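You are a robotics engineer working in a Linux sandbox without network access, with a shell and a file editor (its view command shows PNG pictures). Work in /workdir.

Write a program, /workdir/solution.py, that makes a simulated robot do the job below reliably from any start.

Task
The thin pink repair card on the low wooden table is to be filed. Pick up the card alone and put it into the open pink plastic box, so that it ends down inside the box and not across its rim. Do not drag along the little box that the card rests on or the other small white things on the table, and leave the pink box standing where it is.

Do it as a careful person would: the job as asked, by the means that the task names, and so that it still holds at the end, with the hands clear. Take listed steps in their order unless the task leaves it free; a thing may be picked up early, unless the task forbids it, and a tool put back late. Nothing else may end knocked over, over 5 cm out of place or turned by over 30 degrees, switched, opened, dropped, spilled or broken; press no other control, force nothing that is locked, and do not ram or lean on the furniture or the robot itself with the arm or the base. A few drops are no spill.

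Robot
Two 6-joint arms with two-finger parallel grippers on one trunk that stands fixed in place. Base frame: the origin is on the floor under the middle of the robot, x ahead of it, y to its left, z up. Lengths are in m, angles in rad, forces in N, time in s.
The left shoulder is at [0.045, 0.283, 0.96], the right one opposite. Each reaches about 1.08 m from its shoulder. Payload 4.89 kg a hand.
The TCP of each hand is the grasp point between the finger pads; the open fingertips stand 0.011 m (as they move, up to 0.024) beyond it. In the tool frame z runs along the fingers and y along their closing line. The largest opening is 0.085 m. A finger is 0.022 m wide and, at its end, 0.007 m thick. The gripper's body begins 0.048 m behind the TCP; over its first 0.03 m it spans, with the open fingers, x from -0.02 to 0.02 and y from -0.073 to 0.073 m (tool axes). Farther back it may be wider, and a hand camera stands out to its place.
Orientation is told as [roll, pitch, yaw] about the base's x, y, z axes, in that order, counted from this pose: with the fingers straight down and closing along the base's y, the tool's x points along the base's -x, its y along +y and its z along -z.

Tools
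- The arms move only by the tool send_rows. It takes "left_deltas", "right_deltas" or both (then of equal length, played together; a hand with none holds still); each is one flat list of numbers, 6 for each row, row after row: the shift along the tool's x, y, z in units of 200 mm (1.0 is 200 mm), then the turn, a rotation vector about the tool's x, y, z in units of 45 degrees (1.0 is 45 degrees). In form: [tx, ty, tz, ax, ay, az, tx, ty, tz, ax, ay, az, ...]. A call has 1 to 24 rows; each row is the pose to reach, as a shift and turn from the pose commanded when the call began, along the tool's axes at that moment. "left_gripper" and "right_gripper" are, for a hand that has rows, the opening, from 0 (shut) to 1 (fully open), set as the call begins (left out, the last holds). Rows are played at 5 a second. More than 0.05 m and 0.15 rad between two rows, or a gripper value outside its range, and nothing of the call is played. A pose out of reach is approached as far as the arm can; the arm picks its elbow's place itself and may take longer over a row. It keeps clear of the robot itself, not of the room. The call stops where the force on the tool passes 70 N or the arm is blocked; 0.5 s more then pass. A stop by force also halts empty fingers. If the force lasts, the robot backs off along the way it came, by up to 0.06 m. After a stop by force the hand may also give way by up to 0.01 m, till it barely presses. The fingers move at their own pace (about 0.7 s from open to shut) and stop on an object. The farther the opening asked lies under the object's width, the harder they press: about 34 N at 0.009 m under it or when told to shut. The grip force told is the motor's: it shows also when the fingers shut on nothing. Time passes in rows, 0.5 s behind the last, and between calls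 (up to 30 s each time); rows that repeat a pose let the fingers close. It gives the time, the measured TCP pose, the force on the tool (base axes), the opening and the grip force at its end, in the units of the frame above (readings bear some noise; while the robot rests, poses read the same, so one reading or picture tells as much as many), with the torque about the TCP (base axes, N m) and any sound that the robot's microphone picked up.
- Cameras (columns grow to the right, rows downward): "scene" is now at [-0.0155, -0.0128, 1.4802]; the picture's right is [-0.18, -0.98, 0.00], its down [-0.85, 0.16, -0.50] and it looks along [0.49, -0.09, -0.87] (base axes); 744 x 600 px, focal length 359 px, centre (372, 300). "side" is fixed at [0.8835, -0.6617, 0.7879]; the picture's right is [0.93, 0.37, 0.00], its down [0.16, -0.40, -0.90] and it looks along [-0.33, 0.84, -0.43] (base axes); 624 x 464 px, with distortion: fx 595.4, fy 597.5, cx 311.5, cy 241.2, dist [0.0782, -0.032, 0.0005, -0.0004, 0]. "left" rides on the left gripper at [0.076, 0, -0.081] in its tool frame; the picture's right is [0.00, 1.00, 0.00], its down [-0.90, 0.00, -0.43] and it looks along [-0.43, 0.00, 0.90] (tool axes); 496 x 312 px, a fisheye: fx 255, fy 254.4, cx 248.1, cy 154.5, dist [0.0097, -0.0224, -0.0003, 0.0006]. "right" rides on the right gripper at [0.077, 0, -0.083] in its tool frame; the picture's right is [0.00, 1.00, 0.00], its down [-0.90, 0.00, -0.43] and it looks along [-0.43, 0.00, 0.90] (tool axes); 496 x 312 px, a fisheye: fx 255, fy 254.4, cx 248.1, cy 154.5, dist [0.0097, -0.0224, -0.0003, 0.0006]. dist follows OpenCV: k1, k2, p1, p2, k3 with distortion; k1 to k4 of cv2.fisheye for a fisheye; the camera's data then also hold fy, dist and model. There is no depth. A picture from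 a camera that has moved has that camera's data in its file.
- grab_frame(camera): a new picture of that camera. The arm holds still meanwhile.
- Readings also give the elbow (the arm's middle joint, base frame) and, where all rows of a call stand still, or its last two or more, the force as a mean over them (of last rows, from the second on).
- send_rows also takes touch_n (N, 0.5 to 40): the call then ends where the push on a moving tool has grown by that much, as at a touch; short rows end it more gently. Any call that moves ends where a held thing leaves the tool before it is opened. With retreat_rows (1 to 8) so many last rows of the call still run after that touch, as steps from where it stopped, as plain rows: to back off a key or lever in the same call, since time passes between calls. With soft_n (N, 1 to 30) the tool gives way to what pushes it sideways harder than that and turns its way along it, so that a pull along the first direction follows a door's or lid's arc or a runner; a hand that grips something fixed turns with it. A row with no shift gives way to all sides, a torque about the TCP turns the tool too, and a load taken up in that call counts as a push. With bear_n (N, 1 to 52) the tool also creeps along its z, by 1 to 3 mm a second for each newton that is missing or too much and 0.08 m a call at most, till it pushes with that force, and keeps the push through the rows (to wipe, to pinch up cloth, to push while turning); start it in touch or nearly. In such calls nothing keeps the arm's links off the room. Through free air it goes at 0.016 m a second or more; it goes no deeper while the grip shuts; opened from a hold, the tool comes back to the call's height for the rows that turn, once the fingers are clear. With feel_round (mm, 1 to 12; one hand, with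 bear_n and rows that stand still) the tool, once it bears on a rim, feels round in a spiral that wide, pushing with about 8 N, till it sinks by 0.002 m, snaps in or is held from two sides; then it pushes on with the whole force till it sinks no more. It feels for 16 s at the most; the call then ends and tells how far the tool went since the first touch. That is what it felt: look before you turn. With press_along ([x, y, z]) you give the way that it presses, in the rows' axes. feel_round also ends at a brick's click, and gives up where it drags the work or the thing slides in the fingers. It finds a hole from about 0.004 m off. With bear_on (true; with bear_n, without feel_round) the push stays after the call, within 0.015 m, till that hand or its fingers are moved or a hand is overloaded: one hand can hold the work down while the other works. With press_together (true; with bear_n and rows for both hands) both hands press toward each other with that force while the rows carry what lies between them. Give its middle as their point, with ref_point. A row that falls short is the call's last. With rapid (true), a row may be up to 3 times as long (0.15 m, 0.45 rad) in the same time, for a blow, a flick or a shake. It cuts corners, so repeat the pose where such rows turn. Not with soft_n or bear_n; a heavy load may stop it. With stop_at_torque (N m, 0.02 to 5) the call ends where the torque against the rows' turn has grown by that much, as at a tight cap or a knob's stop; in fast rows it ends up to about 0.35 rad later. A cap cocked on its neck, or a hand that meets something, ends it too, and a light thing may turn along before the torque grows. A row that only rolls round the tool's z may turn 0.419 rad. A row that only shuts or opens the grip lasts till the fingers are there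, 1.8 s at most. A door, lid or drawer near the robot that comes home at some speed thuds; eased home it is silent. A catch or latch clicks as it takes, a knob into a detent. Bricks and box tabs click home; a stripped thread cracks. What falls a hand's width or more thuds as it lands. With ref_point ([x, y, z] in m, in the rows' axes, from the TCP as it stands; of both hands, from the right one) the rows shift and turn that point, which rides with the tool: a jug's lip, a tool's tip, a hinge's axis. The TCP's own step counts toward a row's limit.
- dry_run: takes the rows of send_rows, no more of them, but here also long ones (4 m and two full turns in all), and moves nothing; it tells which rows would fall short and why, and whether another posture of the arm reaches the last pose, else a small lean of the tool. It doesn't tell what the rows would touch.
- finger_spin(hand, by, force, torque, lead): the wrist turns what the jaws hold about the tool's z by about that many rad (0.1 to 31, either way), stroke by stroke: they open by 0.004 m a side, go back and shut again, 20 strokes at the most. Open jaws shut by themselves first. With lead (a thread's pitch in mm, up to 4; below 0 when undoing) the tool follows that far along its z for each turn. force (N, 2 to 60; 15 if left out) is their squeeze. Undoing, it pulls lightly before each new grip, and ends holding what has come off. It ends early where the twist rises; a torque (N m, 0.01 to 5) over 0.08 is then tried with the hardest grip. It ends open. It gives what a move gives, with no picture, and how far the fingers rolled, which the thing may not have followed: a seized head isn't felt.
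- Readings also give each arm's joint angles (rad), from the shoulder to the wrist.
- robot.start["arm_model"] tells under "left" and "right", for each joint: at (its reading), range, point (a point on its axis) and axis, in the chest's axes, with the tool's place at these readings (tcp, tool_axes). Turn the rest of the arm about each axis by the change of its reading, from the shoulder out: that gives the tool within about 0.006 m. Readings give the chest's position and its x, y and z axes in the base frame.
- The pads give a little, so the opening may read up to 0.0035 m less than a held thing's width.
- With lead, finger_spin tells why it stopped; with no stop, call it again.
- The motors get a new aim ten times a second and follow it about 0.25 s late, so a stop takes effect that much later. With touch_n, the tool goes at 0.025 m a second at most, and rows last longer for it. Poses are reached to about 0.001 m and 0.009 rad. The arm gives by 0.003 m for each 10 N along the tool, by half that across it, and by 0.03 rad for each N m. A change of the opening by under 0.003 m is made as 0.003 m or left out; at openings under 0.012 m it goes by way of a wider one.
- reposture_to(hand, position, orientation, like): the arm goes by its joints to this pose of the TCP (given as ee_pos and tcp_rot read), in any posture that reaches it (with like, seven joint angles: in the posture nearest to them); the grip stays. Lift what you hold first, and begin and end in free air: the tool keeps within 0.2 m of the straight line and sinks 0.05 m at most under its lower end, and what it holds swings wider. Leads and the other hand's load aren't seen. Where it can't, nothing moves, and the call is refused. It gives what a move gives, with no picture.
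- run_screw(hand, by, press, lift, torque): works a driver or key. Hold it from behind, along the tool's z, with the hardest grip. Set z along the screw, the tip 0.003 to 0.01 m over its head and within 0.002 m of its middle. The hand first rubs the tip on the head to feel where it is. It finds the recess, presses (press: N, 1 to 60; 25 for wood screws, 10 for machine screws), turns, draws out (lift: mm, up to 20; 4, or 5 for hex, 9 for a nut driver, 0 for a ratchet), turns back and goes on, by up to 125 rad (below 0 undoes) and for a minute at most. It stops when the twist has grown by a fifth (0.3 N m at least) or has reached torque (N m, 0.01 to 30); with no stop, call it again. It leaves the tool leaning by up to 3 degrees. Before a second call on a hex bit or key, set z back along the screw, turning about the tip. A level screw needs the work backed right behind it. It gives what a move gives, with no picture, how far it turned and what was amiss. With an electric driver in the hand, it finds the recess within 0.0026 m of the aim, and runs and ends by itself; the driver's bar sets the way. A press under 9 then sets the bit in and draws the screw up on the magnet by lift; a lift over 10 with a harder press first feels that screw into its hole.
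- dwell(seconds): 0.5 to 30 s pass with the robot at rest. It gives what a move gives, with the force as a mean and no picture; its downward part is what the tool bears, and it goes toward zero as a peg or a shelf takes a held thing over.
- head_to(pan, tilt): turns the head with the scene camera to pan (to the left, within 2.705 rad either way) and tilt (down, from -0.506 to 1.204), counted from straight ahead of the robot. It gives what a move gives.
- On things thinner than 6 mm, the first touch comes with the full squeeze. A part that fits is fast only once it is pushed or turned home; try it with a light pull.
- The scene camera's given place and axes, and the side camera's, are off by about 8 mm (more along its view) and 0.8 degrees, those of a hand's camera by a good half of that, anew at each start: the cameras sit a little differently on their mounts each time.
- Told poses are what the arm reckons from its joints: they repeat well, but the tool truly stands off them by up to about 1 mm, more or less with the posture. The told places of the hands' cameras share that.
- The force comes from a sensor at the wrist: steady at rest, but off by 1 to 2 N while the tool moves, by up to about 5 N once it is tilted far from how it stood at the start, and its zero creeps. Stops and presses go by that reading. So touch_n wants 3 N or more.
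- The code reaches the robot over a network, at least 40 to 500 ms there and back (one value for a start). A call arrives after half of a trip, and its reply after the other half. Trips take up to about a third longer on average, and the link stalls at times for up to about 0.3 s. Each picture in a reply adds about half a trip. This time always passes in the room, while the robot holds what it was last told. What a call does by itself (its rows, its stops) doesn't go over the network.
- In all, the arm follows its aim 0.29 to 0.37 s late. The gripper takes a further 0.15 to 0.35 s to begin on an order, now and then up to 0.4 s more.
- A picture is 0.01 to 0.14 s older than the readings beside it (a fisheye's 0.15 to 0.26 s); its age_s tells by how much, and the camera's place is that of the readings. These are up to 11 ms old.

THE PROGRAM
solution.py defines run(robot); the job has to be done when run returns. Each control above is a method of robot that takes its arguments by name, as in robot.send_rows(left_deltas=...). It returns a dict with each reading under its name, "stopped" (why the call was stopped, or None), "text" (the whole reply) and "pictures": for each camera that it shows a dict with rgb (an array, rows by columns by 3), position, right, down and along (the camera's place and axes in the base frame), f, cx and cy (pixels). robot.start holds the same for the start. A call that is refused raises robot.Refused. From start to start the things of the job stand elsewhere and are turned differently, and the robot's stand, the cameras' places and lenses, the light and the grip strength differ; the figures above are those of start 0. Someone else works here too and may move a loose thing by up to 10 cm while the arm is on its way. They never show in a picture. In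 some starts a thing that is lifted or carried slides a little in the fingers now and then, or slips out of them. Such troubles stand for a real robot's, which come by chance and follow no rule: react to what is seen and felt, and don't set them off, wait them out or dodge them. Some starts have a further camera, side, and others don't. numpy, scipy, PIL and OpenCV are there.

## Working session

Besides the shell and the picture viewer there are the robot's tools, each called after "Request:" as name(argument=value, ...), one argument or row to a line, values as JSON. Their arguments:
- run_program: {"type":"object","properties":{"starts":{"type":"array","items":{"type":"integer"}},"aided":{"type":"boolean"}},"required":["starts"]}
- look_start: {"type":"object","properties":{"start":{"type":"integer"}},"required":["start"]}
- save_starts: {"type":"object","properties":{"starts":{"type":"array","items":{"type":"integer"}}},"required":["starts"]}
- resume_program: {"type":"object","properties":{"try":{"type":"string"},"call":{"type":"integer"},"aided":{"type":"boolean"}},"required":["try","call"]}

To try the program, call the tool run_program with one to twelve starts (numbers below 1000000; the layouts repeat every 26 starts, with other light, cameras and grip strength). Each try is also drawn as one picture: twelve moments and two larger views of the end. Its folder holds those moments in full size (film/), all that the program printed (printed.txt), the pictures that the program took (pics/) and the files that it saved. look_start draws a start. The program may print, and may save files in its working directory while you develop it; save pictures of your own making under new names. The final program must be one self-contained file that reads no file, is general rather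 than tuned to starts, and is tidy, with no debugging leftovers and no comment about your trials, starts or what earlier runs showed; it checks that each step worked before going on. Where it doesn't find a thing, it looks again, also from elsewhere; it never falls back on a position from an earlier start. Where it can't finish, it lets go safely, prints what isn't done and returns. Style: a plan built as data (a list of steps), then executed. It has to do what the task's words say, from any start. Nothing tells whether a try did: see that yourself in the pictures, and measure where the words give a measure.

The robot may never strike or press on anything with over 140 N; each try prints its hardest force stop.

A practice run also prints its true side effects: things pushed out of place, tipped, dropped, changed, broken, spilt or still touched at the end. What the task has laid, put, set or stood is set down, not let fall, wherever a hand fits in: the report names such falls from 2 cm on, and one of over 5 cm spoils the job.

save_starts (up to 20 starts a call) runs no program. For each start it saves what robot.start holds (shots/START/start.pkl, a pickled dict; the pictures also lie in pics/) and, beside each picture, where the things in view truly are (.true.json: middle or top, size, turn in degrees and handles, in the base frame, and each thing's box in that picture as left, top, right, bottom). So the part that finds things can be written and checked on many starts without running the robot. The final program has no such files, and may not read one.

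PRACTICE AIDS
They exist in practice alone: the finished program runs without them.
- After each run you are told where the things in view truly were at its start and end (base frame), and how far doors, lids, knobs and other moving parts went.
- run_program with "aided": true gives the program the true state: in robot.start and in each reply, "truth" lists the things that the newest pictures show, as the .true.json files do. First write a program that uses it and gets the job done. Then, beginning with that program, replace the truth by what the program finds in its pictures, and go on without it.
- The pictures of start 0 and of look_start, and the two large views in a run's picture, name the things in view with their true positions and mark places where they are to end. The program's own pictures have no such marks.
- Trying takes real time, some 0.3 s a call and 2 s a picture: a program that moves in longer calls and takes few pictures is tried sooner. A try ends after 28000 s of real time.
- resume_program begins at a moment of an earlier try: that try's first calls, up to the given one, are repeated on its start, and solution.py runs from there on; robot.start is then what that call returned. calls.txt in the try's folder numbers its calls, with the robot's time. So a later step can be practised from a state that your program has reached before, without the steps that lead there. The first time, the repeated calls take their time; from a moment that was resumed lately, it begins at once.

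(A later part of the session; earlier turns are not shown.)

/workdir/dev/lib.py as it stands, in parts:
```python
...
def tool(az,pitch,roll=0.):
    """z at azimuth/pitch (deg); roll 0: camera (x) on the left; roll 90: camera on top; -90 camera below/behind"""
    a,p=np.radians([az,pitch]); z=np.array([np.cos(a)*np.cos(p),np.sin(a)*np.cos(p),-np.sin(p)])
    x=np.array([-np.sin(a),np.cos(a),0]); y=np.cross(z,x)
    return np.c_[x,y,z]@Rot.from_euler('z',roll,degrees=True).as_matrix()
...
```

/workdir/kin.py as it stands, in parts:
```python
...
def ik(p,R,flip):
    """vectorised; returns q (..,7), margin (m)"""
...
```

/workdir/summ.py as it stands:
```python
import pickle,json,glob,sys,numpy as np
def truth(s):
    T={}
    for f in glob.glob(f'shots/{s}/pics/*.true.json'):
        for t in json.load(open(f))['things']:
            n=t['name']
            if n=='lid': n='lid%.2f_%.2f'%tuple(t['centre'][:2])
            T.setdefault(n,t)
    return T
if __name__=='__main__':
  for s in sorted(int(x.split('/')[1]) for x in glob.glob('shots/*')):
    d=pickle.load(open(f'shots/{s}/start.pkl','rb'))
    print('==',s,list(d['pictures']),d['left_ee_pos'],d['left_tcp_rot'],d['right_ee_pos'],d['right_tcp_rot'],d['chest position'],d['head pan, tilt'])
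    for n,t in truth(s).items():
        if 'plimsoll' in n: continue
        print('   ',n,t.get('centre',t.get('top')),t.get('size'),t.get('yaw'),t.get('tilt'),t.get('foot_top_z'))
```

```bash
cd /workdir; cat runs/006_start0/printed.txt | sed 's/ q \[.*//' | cut -c1-200
```

```text
repost [-0.23  1.14 -0.    2.06  1.02 -0.64 -2.08] [-0.236, 1.143, 0.0, 2.058, 1.023, -0.642, -2.079] None 3.4
go [ 0.4837 -0.021   0.382 ] err [-0.6  0.5  0.1] rot [ 0.18 -0.14 -0.11] F [-0.1, -5.0, -5.7] w 0.0133 0.1
go [ 0.4837 -0.021   0.332 ] err [-0.6 -0.7 -0.2] rot [-0.1  -0.14  0.23] F [-0.3, -4.5, -5.6] w 0.0133 0.0
go [0.519  0.0143 0.332 ] err [0.6 0.4 0. ] rot [-0.22 -0.08  0.17] F [-0.4, -4.6, -5.8] w 0.0133 0.1
go [0.519  0.0143 0.332 ] err [-0.5 -0.3  0.1] rot [ 0.18  0.38 -0.11] F [-0.7, -4.6, -6.0] w 0.0133 0.2
  truth [('index card', [0.577, 0.061, 0.33], 45.0, 0, [0.329, 0.331])]
grip 0 F [-0.6, -4.5, -5.7] w 0.0024 27.4
  truth [('index card', [0.577, 0.061, 0.334], 45.0, 2, [0.33, 0.337])]
go [0.519  0.0143 0.462 ] err [-0.  -0.   0.1] rot [ 0.01  0.03 -0.11] F [-0.1, -4.4, -6.1] w 0.0024 27.5
  truth [('index card', [0.577, 0.062, 0.464], 45.0, 2, [0.46, 0.467])]
go [ 0.5897 -0.0564  0.492 ] err [ 0.5  0.3 -0.8] rot [ 0.13 -0.31  0.13] F [-0.2, -3.1, -3.7] w 0.0017 27.3
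  truth [('index card', [0.642, -0.025, 0.441], 39.0, 39, [0.4, 0.482])]
go [0.519  0.0143 0.462 ] err [0.4 0.4 0.4] rot [-0.16  0.3   0.04] F [-0.6, -3.0, -3.5] w 0.0017 27.2
  truth [('index card', [0.571, 0.045, 0.412], 38.0, 39, [0.371, 0.453])]
  truth [('index card', [0.572, 0.045, 0.412], 38.0, 39, [0.372, 0.453])]
go [0.519  0.0143 0.462 ] err [-0.  -0.1 -0.4] rot [-0.22 -0.02 -0.17] F [-0.1, -4.6, -5.5] w 0.0017 27.6
go [0.519  0.0143 0.342 ] err [-0.4 -0.1  0.5] rot [ 0.13 -0.08 -0.11] F [-0.3, -4.9, -5.4] w 0.0017 27.0
go [0.519  0.0143 0.332 ] err [ 0.9  0.3 -0.5] rot [ 0.13 -0.08 -0.11] F [-0.7, -4.5, -5.5] w 0.0017 26.7
  truth [('index card', [0.582, 0.066, 0.335], 45.0, 4, [0.329, 0.341])]
grip 0.16 F [-0.4, -4.4, -5.8] w 0.0139 0.0
go [0.519  0.0143 0.332 ] err [-0.4  0.4 -0.2] rot [-0.22  0.21  0.23] F [-0.2, -4.4, -5.6] w 0.0139 0.1
go [ 0.4837 -0.021   0.332 ] err [-0.2  0.  -0.3] rot [ 0.01 -0.19 -0.17] F [-0.2, -4.5, -5.5] w 0.0139 0.0
  truth [('index card', [0.582, 0.066, 0.33], 45.0, 0, [0.329, 0.331])]
go [ 0.4855 -0.0192  0.382 ] err [0.1 0.6 0.8] rot [0.18 0.26 0.29] F [-0.2, -4.1, -5.8] w 0.0139 0.1
go [ 0.4855 -0.0192  0.332 ] err [-0.9 -0.9 -0.6] rot [ 0.18  0.21 -0.23] F [-0.3, -4.7, -5.8] w 0.0139 0.1
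go [0.5208 0.0161 0.332 ] err [0.6 0.4 0.1] rot [-0.1  -0.31  0.11] F [-0.8, -5.1, -6.1] w 0.0139 0.0
go [0.5208 0.0161 0.332 ] err [0.4 0.3 0.1] rot [-0.22 -0.31  0.12] F [-0.7, -5.0, -6.2] w 0.0139 0.1
  truth [('index card', [0.582, 0.066, 0.33], 45.0, 0, [0.329, 0.331])]
grip 0 F [-0.4, -5.0, -6.1] w 0.0017 27.1
  truth [('index card', [0.582, 0.066, 0.334], 45.0, 3, [0.33, 0.339])]
go [0.5208 0.0161 0.462 ] err [-0.6 -0.5 -0.2] rot [ 0.01 -0.19 -0.29] F [-0.5, -4.6, -6.1] w 0.0017 27.1
  truth [('index card', [0.581, 0.066, 0.465], 45.0, 3, [0.46, 0.469])]
go [ 0.5915 -0.0546  0.492 ] err [-0.   0.3 -0.1] rot [0.01 0.17 0.23] F [-0.4, -2.6, -3.9] w 0.0017 27.1
  truth [('index card', [0.644, -0.024, 0.442], 38.0, 39, [0.401, 0.483])]
go [0.5208 0.0161 0.462 ] err [ 0.3 -0.2  0.9] rot [0.07 0.09 0.15] F [-0.5, -3.2, -3.2] w 0.0017 27.2
  truth [('index card', [0.573, 0.047, 0.413], 38.0, 38, [0.373, 0.454])]
  truth [('index card', [0.573, 0.047, 0.413], 38.0, 38, [0.373, 0.453])]
go [0.5208 0.0161 0.462 ] err [0.1 0.3 0.1] rot [-0.1   0.21 -0.11] F [-0.2, -4.5, -5.6] w 0.0017 27.0
go [0.5208 0.0161 0.342 ] err [ 0.4  0.6 -0.4] rot [ 0.01 -0.31 -0.11] F [0.0, -4.4, -5.8] w 0.0017 27.2
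go [0.5208 0.0161 0.332 ] err [-0.6 -0.2  0.2] rot [0.01 0.21 0.  ] F [-0.3, -4.5, -5.5] w 0.0017 27.1
  truth [('index card', [0.581, 0.066, 0.335], 45.0, 3, [0.33, 0.34])]
grip 0.16 F [-0.2, -4.8, -5.5] w 0.0139 0.0
go [0.5208 0.0161 0.332 ] err [ 0.4 -0.4  0.5] rot [ 0.01  0.21 -0.11] F [-0.1, -4.4, -5.6] w 0.0139 0.0
go [ 0.4855 -0.0192  0.332 ] err [-0.2  0.7 -0.6] rot [ 0.18 -0.19 -0.  ] F [-0.1, -4.5, -5.8] w 0.0139 0.1
  truth [('index card', [0.581, 0.066, 0.33], 45.0, 0, [0.329, 0.331])]
go [ 0.4938 -0.0098  0.3853] err [ 0.1 -0.2 -0.5] rot [ 0.1  -0.06  0.12] F [-0.1, -4.6, -5.6] w 0.0139 0.0
go [ 0.4938 -0.0098  0.3353] err [-0.4 -0.6  0.4] rot [-0.07 -0.14  0.02] F [-0.4, -4.7, -5.2] w 0.0139 0.0
go [0.5292 0.0255 0.3353] err [ 0.2 -0.2  0.3] rot [-0.07 -0.15 -0.09] F [-0.6, -4.8, -5.5] w 0.0139 0.2
go [0.5292 0.0255 0.3473] err [ 0.2  0.9 -0.4] rot [0.1  0.37 0.35] F [-0.3, -4.7, -5.6] w 0.0139 0.1
  truth [('index card', [0.581, 0.066, 0.333], 45.0, 7, [0.324, 0.343])]
grip 0 F [-0.4, -4.5, -5.6] w 0.0024 27.7
  truth [('index card', [0.582, 0.067, 0.338], 45.0, 8, [0.328, 0.348])]
go [0.5292 0.0255 0.4653] err [ 0.7 -0.8  0.7] rot [-0.3 -0.1 -0.1] F [-0.2, -4.2, -5.7] w 0.0024 28.3
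  truth [('index card', [0.582, 0.065, 0.457], 46.0, 8, [0.446, 0.467])]
go [ 0.5999 -0.0452  0.4953] err [-0.1 -0.2 -0.2] rot [ 0.3  -0.27  0.01] F [-0.7, -2.6, -3.8] w 0.0024 27.8
  truth [('index card', [0.644, -0.021, 0.451], 39.0, 41, [0.408, 0.494])]
go [0.5292 0.0255 0.4653] err [-0.1  0.7 -0.7] rot [-0.1   0.06 -0.05] F [0.1, -3.1, -3.4] w 0.0024 27.3
  truth [('index card', [0.573, 0.05, 0.42], 39.0, 42, [0.377, 0.464])]
  truth [('index card', [0.573, 0.05, 0.42], 39.0, 42, [0.377, 0.464])]
go [0.5292 0.0255 0.4653] err [-0.4  0.3  0.2] rot [-0.12  0.18  0.21] F [-0.4, -4.5, -5.9] w 0.0024 28.4
go [0.5292 0.0255 0.3573] err [-0.1  0.7  0.2] rot [ 0.28 -0.04 -0.11] F [-0.5, -4.7, -5.3] w 0.0024 28.4
go [0.5292 0.0255 0.3473] err [-0.1 -0.6  0.1] rot [-0.01 -0.01  0.12] F [-0.7, -4.5, -5.3] w 0.0024 28.1
  truth [('index card', [0.582, 0.066, 0.338], 46.0, 8, [0.328, 0.348])]
grip 0.16 F [-0.5, -4.4, -5.3] w 0.0139 0.1
go [0.5292 0.0255 0.3353] err [0.6 0.1 0.3] rot [-0.07 -0.01  0.12] F [-0.3, -4.3, -3.6] w 0.0136 0.1
go [ 0.4938 -0.0098  0.3353] err [ 0.3  0.1 -0.1] rot [ 0.22 -0.05 -0.22] F [0.0, -4.2, -5.3] w 0.0139 0.1
  truth [('index card', [0.581, 0.065, 0.33], 46.0, 0, [0.329, 0.331])]
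```

```bash
cd /workdir; cat > opt.py <<'E'
from kin import *
from summ import truth
np.set_printoptions(precision=1,suppress=True,linewidth=200)
S=np.array([0,.008,.03,.037,.044,.052,.0645,.08,.1]); H=np.array([.008,.013,.0135,.017,.030,.037,.047,.060,.061])
def hand(w):
    s=np.r_[0,.008,.02,.03,.037,.041,.044,.052,.06,.07,.08,.1]; h=np.interp(s,S,H)+w/2; xw=np.where(s<.035,.011,.018)
    P=[np.c_[k*xw,-h,.024-s] for k in(-1,1)]
    P.append([[.09,-.025,-.06],[.09,.025,-.06],[.1,-.025,-.1],[-.06,-.025,-.07],[-.06,.025,-.07]])
    return np.vstack(P)
CARD=np.array([[a*.0635,b*.038,0] for a,b in((1,1),(1,-1),(-1,1),(-1,-1),(0,1),(0,-1),(-.5,1),(-.5,-1))])
def clear(P):  # box frame, z above floor
    t=np.clip(P[...,2]/.063,0,1); a=.073+.006*t; b=.058+.005*t
    x,y=np.abs(P[...,0])/a,np.abs(P[...,1])/b; n=6
    rho=(x**n+y**n)**(1/n)+1e-9; g=np.hypot((x/rho)**(n-1)/a,(y/rho)**(n-1)/b)+1e-9
    return np.maximum((1-rho)/g,P[...,2]-.063)
def rz(a): return Rot.from_rotvec(np.outer(a,[0,0,1])).as_matrix()
def release(X,phi,ty,depth,b,yaw,flip):
    x,y,psi,dl,th,gap=X.T
    Rt=tool(phi,0); tip=np.array([-.0635+depth*np.cos(np.radians(phi)),ty,0]); pt=tip-.024*Rt[:,2]
    Rf=rz(psi); flat=np.einsum('nij,kj->nki',Rf,CARD)+np.c_[x,y,0*x][:,None]
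    d=np.c_[np.cos(psi+dl),np.sin(psi+dl),0*x]; piv=flat[np.arange(len(x)),np.einsum('nki,ni->nk',flat,d).argmax(1)]
    T=Rot.from_rotvec(np.cross([0,0,1],d)*th[:,None]).as_matrix()
    Rc=T@Rf; pc=piv+np.einsum('nij,nj->ni',T,np.c_[x,y,0*x]-piv)+np.outer(gap,[0,0,1])
    card=np.einsum('nij,kj->nki',Rc,CARD)+pc[:,None]
    R=Rc@Rt; p=pc+Rc@pt
    hp=np.einsum('nij,kj->nki',R,hand(.012))+p[:,None]
    Rb=rz([np.radians(yaw)])[0]
    m=ik(p@Rb.T+b,Rb@R,flip)[1]
    return np.c_[m,clear(card).min(1)-.003,clear(flat).min(1)+.004,clear(hp).min(1)+.002]
def best(f,mu,sd,lo,hi,n=1500,it=14):
    rng=np.random.default_rng(0); C=np.diag(np.square(sd))
    for _ in range(it):
        X=np.clip(rng.multivariate_normal(mu,C,n),lo,hi); v=f(X); o=np.argsort(-v)[:n//15]
        mu=X[o].mean(0); C=1.5*np.cov(X[o].T)
    return X[o[0]]
if __name__=='__main__':
  for s in (0,4,11,16,1,3,5,9,13,17,18,19):
    T=truth(s); b=np.array(T['pink box']['top']); yaw=(T['pink box']['yaw']+90)%180-90
    for flip in (1,0):
      for phi,ty in (((0,-.01),(-15,-.012),(-30,-.016)) if yaw>0 else ((0,-.01),(20,-.01),(30,-.01),(40,-.012),(50,-.015))):
        f=lambda X:release(X,phi,ty,.023,b,yaw,flip)
        x=best(lambda X:f(X).min(1),np.array([0,0,0,np.radians(phi),.6,.006]),[.01,.01,.25,.5,.2,.005],[-1,-1,-2,-2,0,.002],[1,1,2,2,1.4,.012])
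        print(s,yaw,'flip',flip,'phi',phi,'xy',x[:2]*1e3,'psi,dl,th',np.degrees(x[2:5]),'gap %.0f'%(x[5]*1e3),'marg',f(x[None])[0]*1e3)
E
python3 opt.py
```

```text
0 50.0 flip 1 phi 0 xy [-2.9  0. ] psi,dl,th [-0.   0.  39.3] gap 12 marg [13.5  9.6  9.6 16.4]
0 50.0 flip 1 phi -15 xy [-2.9  0. ] psi,dl,th [ 0.   0.  46.2] gap 12 marg [33.9  9.6  9.6 29. ]
0 50.0 flip 1 phi -30 xy [-2.9  0. ] psi,dl,th [ 0.  0. 46.] gap 12 marg [46.   9.6  9.6 24.1]
0 50.0 flip 0 phi 0 xy [-2.9 -0. ] psi,dl,th [ 0.  -0.  42.5] gap 12 marg [41.3  9.6  9.6 24.4]
0 50.0 flip 0 phi -15 xy [-2.9  0. ] psi,dl,th [-0.  -0.  43.2] gap 12 marg [37.4  9.6  9.6 22.4]
0 50.0 flip 0 phi -30 xy [-2.9  0. ] psi,dl,th [-0.  -0.  49.8] gap 12 marg [34.9  9.6  9.6 31.7]
4 46.0 flip 1 phi 0 xy [-9.3  1.4] psi,dl,th [-0.8 50.  50.1] gap 12 marg [3.  3.2 3.  3. ]
4 46.0 flip 1 phi -15 xy [-6.8  2.7] psi,dl,th [ 2.7 37.7 48.6] gap 12 marg [4.  4.1 4.  4. ]
4 46.0 flip 1 phi -30 xy [-6.2  4.3] psi,dl,th [10.6 27.3 48.3] gap 12 marg [1.3 1.2 1.2 1.2]
4 46.0 flip 0 phi 0 xy [-7.9  3.1] psi,dl,th [-0.2 25.3 58.6] gap 12 marg [ 4.1  4.1  4.1 43.7]
4 46.0 flip 0 phi -15 xy [-9.7  8.6] psi,dl,th [ -5.3 -22.1  53.6] gap 12 marg [ 0.6  5.5  0.6 40.5]
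4 46.0 flip 0 phi -30 xy [-2.7  2.8] psi,dl,th [-18.2 -57.4  69. ] gap 12 marg [ 2.1  2.3  2.1 27.1]
11 52.0 flip 1 phi 0 xy [-3.1  2.8] psi,dl,th [-3.8 29.9 38.8] gap 12 marg [10.2  7.7  7.7  8.5]
11 52.0 flip 1 phi -15 xy [-3.1  1.2] psi,dl,th [-0.5  5.  38.3] gap 12 marg [9.6 9.3 9.3 9.4]
11 52.0 flip 1 phi -30 xy [-2.9  0. ] psi,dl,th [ 0.   0.  40.9] gap 12 marg [11.4  9.6  9.6 10.6]
11 52.0 flip 0 phi 0 xy [-2.9  0. ] psi,dl,th [-0.   0.  49.2] gap 12 marg [20.1  9.6  9.6 39.5]
11 52.0 flip 0 phi -15 xy [-2.9  0. ] psi,dl,th [ 0.  -0.  52.8] gap 12 marg [24.5  9.6  9.6 42.8]
11 52.0 flip 0 phi -30 xy [-2.9  0. ] psi,dl,th [ 0.  -0.  57.7] gap 12 marg [10.3  9.6  9.6 39.6]
16 47.0 flip 1 phi 0 xy [-4.1  3.6] psi,dl,th [-2.4 33.5 39.4] gap 12 marg [7.6 7.6 7.6 7.8]
16 47.0 flip 1 phi -15 xy [-3.3  2.5] psi,dl,th [-1.1 11.2 38.5] gap 12 marg [9.1 8.9 8.9 9.2]
16 47.0 flip 1 phi -30 xy [-3.3  2.6] psi,dl,th [-1.1  9.7 40.9] gap 12 marg [8.9 8.9 8.9 8.9]
16 47.0 flip 0 phi 0 xy [-2.9 -0. ] psi,dl,th [-0.  -0.  49.2] gap 12 marg [12.5  9.6  9.6 39.6]
16 47.0 flip 0 phi -15 xy [-2.9 -0. ] psi,dl,th [ 0.  -0.  55.5] gap 12 marg [16.7  9.6  9.6 42.5]
16 47.0 flip 0 phi -30 xy [-4.2 -3.2] psi,dl,th [  1.5 -10.4  54.2] gap 12 marg [ 7.9  7.9  7.9 34.4]
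1 -41.0 flip 1 phi 0 xy [-3.  -1.9] psi,dl,th [ 10.8 -39.8  53.9] gap 12 marg [ 5.1  4.5  4.5 21.6]
1 -41.0 flip 1 phi 20 xy [-3.4 -3.3] psi,dl,th [  1.8 -13.4  41.4] gap 12 marg [ 9.1  8.6  8.6 11.2]
1 -41.0 flip 1 phi 30 xy [-2.9  0. ] psi,dl,th [ 0.  -0.  43.7] gap 12 marg [18.   9.6  9.6 18.9]
1 -41.0 flip 1 phi 40 xy [-2.9  0. ] psi,dl,th [-0.   0.  53.2] gap 12 marg [41.1  9.6  9.6 33.6]
1 -41.0 flip 1 phi 50 xy [-2.9  0. ] psi,dl,th [ 0.  -0.  57.9] gap 12 marg [55.3  9.6  9.6 36.9]
1 -41.0 flip 0 phi 0 xy [-2.9  0. ] psi,dl,th [-0.   0.  56.4] gap 12 marg [15.5  9.6  9.6 44. ]
1 -41.0 flip 0 phi 20 xy [-2.9 -0. ] psi,dl,th [ 0. -0. 52.] gap 12 marg [32.9  9.6  9.6 39.6]
1 -41.0 flip 0 phi 30 xy [-2.9  0. ] psi,dl,th [-0.   0.  54.4] gap 12 marg [37.9  9.6  9.6 37.1]
1 -41.0 flip 0 phi 40 xy [-2.9  0. ] psi,dl,th [-0.  -0.  54.7] gap 12 marg [28.7  9.6  9.6 35.8]
1 -41.0 flip 0 phi 50 xy [-3.   0.3] psi,dl,th [-0.1  0.4 56.3] gap 12 marg [14.3  9.6  9.5 36.6]
3 -41.0 flip 1 phi 0 xy [-3.3  8.4] psi,dl,th [  7.7 -51.4  80.2] gap 12 marg [14.7  4.5  4.7 25.6]
3 -41.0 flip 1 phi 20 xy [-3.3 -5.7] psi,dl,th [  5.3 -26.9  46.6] gap 12 marg [ 7.7  6.8  6.8 13.2]
3 -41.0 flip 1 phi 30 xy [-3.5 -3.5] psi,dl,th [  1.7 -12.7  42.9] gap 12 marg [8.7 8.5 8.5 9.3]
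3 -41.0 flip 1 phi 40 xy [-2.9  0. ] psi,dl,th [-0.   0.  44.3] gap 12 marg [12.   9.6  9.6 15. ]
3 -41.0 flip 1 phi 50 xy [-2.9 -0. ] psi,dl,th [-0. -0. 46.] gap 12 marg [30.6  9.6  9.6 12.8]
3 -41.0 flip 0 phi 0 xy [-3.5 -5. ] psi,dl,th [ 3.1 -8.5 62.2] gap 12 marg [ 7.9  7.8  7.8 37.6]
3 -41.0 flip 0 phi 20 xy [-2.9 -0. ] psi,dl,th [-0. -0. 61.] gap 12 marg [19.2  9.6  9.6 41.9]
3 -41.0 flip 0 phi 30 xy [-2.9  0. ] psi,dl,th [-0.  -0.  59.9] gap 12 marg [20.9  9.6  9.6 41.5]
3 -41.0 flip 0 phi 40 xy [-2.9  0. ] psi,dl,th [-0.  -0.  60.9] gap 12 marg [16.1  9.6  9.6 39.4]
3 -41.0 flip 0 phi 50 xy [-3.4  2.3] psi,dl,th [-1.8  4.7 61.7] gap 11 marg [ 9.6  8.7  8.5 42.7]
5 -41.0 flip 1 phi 0 xy [-2.8  4.4] psi,dl,th [ 10.6 -51.4  80.2] gap 12 marg [ 4.5  4.5  4.6 25.6]
5 -41.0 flip 1 phi 20 xy [-3.2 -5.7] psi,dl,th [  7.6 -33.9  49.6] gap 12 marg [ 6.   5.8  5.8 11.5]
5 -41.0 flip 1 phi 30 xy [-3.5 -5.3] psi,dl,th [  3.6 -20.1  45.4] gap 12 marg [8.  7.6 7.6 9.8]
5 -41.0 flip 1 phi 40 xy [-3.2 -2.1] psi,dl,th [ 0.9 -6.6 43.7] gap 12 marg [9.1 9.1 9.1 9.3]
5 -41.0 flip 1 phi 50 xy [-2.9  0. ] psi,dl,th [-0.   0.  47.1] gap 12 marg [15.4  9.6  9.6 15.8]
5 -41.0 flip 0 phi 0 xy [-3.3 -6. ] psi,dl,th [  6.3 -14.2  62.6] gap 12 marg [ 6.4  6.4  6.4 37.7]
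5 -41.0 flip 0 phi 20 xy [-2.9 -0.4] psi,dl,th [ 0.2 -0.5 68.1] gap 12 marg [ 9.5  9.5  9.5 44. ]
5 -41.0 flip 0 phi 30 xy [-2.9  0. ] psi,dl,th [-0.   0.  65.4] gap 12 marg [14.1  9.6  9.6 41.8]
5 -41.0 flip 0 phi 40 xy [-2.9  0. ] psi,dl,th [-0.   0.  68.8] gap 12 marg [12.2  9.6  9.6 44.7]
5 -41.0 flip 0 phi 50 xy [-3.   1.4] psi,dl,th [-4.   5.4 70.6] gap 12 marg [ 7.7  7.7  7.6 52.7]
9 -46.0 flip 1 phi 0 xy [-3.   4.8] psi,dl,th [ 10.  -51.4  80.2] gap 12 marg [15.7  4.5  4.6 25.7]
9 -46.0 flip 1 phi 20 xy [-3.2 -5.7] psi,dl,th [  6.7 -31.1  48.3] gap 12 marg [ 6.4  6.2  6.2 12.4]
9 -46.0 flip 1 phi 30 xy [-3.5 -4.6] psi,dl,th [  2.7 -16.3  44.5] gap 12 marg [ 8.2  8.1  8.1 11.1]
9 -46.0 flip 1 phi 40 xy [-3.  -0.5] psi,dl,th [ 0.2 -1.5 43.9] gap 12 marg [ 9.5  9.5  9.5 13. ]
9 -46.0 flip 1 phi 50 xy [-2.9  0. ] psi,dl,th [-0.   0.  50.5] gap 12 marg [28.3  9.6  9.6 24.6]
9 -46.0 flip 0 phi 0 xy [-3.5 -5.3] psi,dl,th [ 3.5 -8.4 64.5] gap 12 marg [ 7.7  7.7  7.7 40. ]
9 -46.0 flip 0 phi 20 xy [-2.9  0. ] psi,dl,th [-0.   0.  60.1] gap 12 marg [16.7  9.6  9.6 42. ]
9 -46.0 flip 0 phi 30 xy [-2.9 -0. ] psi,dl,th [ 0.  -0.  59.6] gap 12 marg [19.8  9.6  9.6 41.5]
9 -46.0 flip 0 phi 40 xy [-2.9 -0. ] psi,dl,th [-0.  -0.  69.4] gap 12 marg [26.8  9.6  9.6 44.8]
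9 -46.0 flip 0 phi 50 xy [-3.5  1.3] psi,dl,th [-1.9  4.5 61.5] gap 10 marg [10.3  8.6  8.2 41.6]
13 -46.0 flip 1 phi 0 xy [-2.7  6. ] psi,dl,th [ 10.1 -51.4  80.2] gap 12 marg [ 6.7  4.5  4.8 25.6]
13 -46.0 flip 1 phi 20 xy [-3.1 -5.7] psi,dl,th [  8.7 -32.5  52.4] gap 12 marg [ 5.5  5.4  5.3 20. ]
13 -46.0 flip 1 phi 30 xy [-3.4 -5.3] psi,dl,th [  4.2 -19.4  48.1] gap 12 marg [ 7.8  7.3  7.3 17.6]
13 -46.0 flip 1 phi 40 xy [-3.2 -1.9] psi,dl,th [ 0.8 -4.6 47.7] gap 12 marg [ 9.2  9.2  9.2 21.5]
13 -46.0 flip 1 phi 50 xy [-2.9  0. ] psi,dl,th [-0.  0. 50.] gap 12 marg [28.   9.6  9.6 23.4]
13 -46.0 flip 0 phi 0 xy [-3.5 -5.3] psi,dl,th [ 3.4 -8.1 66.3] gap 12 marg [ 7.7  7.6  7.6 41.8]
13 -46.0 flip 0 phi 20 xy [-2.9 -0. ] psi,dl,th [ 0.   0.  67.7] gap 12 marg [25.1  9.6  9.6 44.7]
13 -46.0 flip 0 phi 30 xy [-2.9 -0. ] psi,dl,th [-0.   0.  68.2] gap 12 marg [33.   9.6  9.6 44.7]
13 -46.0 flip 0 phi 40 xy [-2.9  0. ] psi,dl,th [ 0.  -0.  67.7] gap 12 marg [28.9  9.6  9.6 44.1]
13 -46.0 flip 0 phi 50 xy [-2.9  0.1] psi,dl,th [-0.1  0.1 65.6] gap 12 marg [10.9  9.6  9.5 42.3]
17 -45.0 flip 1 phi 0 xy [-2.4  7.4] psi,dl,th [  8.3 -51.4  80.2] gap 12 marg [12.6  4.5  5.6 25.6]
17 -45.0 flip 1 phi 20 xy [-3.2 -5.8] psi,dl,th [  6.7 -31.2  48.3] gap 12 marg [ 6.4  6.2  6.2 12.1]
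17 -45.0 flip 1 phi 30 xy [-3.4 -4.2] psi,dl,th [  2.8 -16.4  44.1] gap 12 marg [8.1 8.1 8.1 9.9]
17 -45.0 flip 1 phi 40 xy [-2.9 -0.2] psi,dl,th [ 0.1 -0.6 45.4] gap 12 marg [ 9.6  9.6  9.6 17.6]
17 -45.0 flip 1 phi 50 xy [-2.9 -0. ] psi,dl,th [-0.  -0.  50.4] gap 12 marg [33.1  9.6  9.6 24.3]
17 -45.0 flip 0 phi 0 xy [-3.5 -4.8] psi,dl,th [ 2.8 -7.2 64.5] gap 12 marg [ 8.2  8.   8.  40. ]
17 -45.0 flip 0 phi 20 xy [-2.9  0. ] psi,dl,th [ 0.   0.  63.4] gap 12 marg [24.6  9.6  9.6 41.9]
17 -45.0 flip 0 phi 30 xy [-2.9  0. ] psi,dl,th [-0.   0.  60.4] gap 12 marg [24.9  9.6  9.6 41.5]
17 -45.0 flip 0 phi 40 xy [-2.9  0. ] psi,dl,th [-0. -0. 58.] gap 12 marg [14.5  9.6  9.6 39.5]
17 -45.0 flip 0 phi 50 xy [-3.4  2.1] psi,dl,th [-1.5  4.7 58.7] gap 11 marg [ 9.9  8.8  8.6 42.3]
18 -45.0 flip 1 phi 0 xy [-2.6  6.7] psi,dl,th [  9.8 -51.4  80.2] gap 12 marg [32.7  4.5  4.9 25.7]
18 -45.0 flip 1 phi 20 xy [-3.3 -5.9] psi,dl,th [  5.7 -22.1  50.8] gap 12 marg [ 7.7  6.7  6.6 24.8]
18 -45.0 flip 1 phi 30 xy [-3.4 -3.2] psi,dl,th [ 1.6 -7.  52.6] gap 12 marg [ 8.9  8.7  8.7 33.8]
18 -45.0 flip 1 phi 40 xy [-2.9  0. ] psi,dl,th [-0.   0.  48.9] gap 12 marg [25.   9.6  9.6 26.4]
18 -45.0 flip 1 phi 50 xy [-2.9  0. ] psi,dl,th [-0.  -0.  47.9] gap 12 marg [54.8  9.6  9.6 17.9]
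18 -45.0 flip 0 phi 0 xy [-3.  -0.5] psi,dl,th [ 0.3 -0.5 71.5] gap 12 marg [ 9.6  9.5  9.5 45.1]
18 -45.0 flip 0 phi 20 xy [-2.9  0. ] psi,dl,th [-0.  -0.  58.2] gap 12 marg [37.3  9.6  9.6 42.2]
18 -45.0 flip 0 phi 30 xy [-2.9 -0. ] psi,dl,th [ 0.   0.  59.3] gap 12 marg [42.1  9.6  9.6 41.6]
18 -45.0 flip 0 phi 40 xy [-2.9 -0. ] psi,dl,th [ 0.   0.  58.6] gap 12 marg [32.9  9.6  9.6 39.5]
18 -45.0 flip 0 phi 50 xy [-2.9 -0. ] psi,dl,th [-0.  -0.  56.9] gap 12 marg [11.7  9.6  9.6 36.9]
19 -45.0 flip 1 phi 0 xy [-2.4 10. ] psi,dl,th [  6.4 -51.4  80.2] gap 12 marg [16.   4.5  4.9 25.6]
19 -45.0 flip 1 phi 20 xy [-3.3 -5.9] psi,dl,th [  6.  -25.8  49. ] gap 12 marg [ 7.5  6.5  6.5 20.8]
19 -45.0 flip 1 phi 30 xy [-3.4 -3.6] psi,dl,th [  2.1 -10.4  48. ] gap 12 marg [ 9.1  8.4  8.4 24.8]
19 -45.0 flip 1 phi 40 xy [-2.9  0. ] psi,dl,th [ 0.  -0.  50.3] gap 12 marg [18.3  9.6  9.6 29.3]
19 -45.0 flip 1 phi 50 xy [-2.9 -0. ] psi,dl,th [-0.  -0.  48.3] gap 12 marg [46.7  9.6  9.6 19.1]
19 -45.0 flip 0 phi 0 xy [-3.3 -2.5] psi,dl,th [ 1.1 -3.  67.1] gap 12 marg [ 9.   9.   9.  42.1]
19 -45.0 flip 0 phi 20 xy [-2.9  0. ] psi,dl,th [ 0.  -0.  57.7] gap 12 marg [28.1  9.6  9.6 42.3]
19 -45.0 flip 0 phi 30 xy [-2.9  0. ] psi,dl,th [ 0.   0.  65.5] gap 12 marg [45.   9.6  9.6 41.8]
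19 -45.0 flip 0 phi 40 xy [-2.9 -0. ] psi,dl,th [ 0.  -0.  56.7] gap 12 marg [21.3  9.6  9.6 38.8]
19 -45.0 flip 0 phi 50 xy [-2.9 -0. ] psi,dl,th [ 0. -0. 65.] gap 12 marg [21.4  9.6  9.6 41.7]
```

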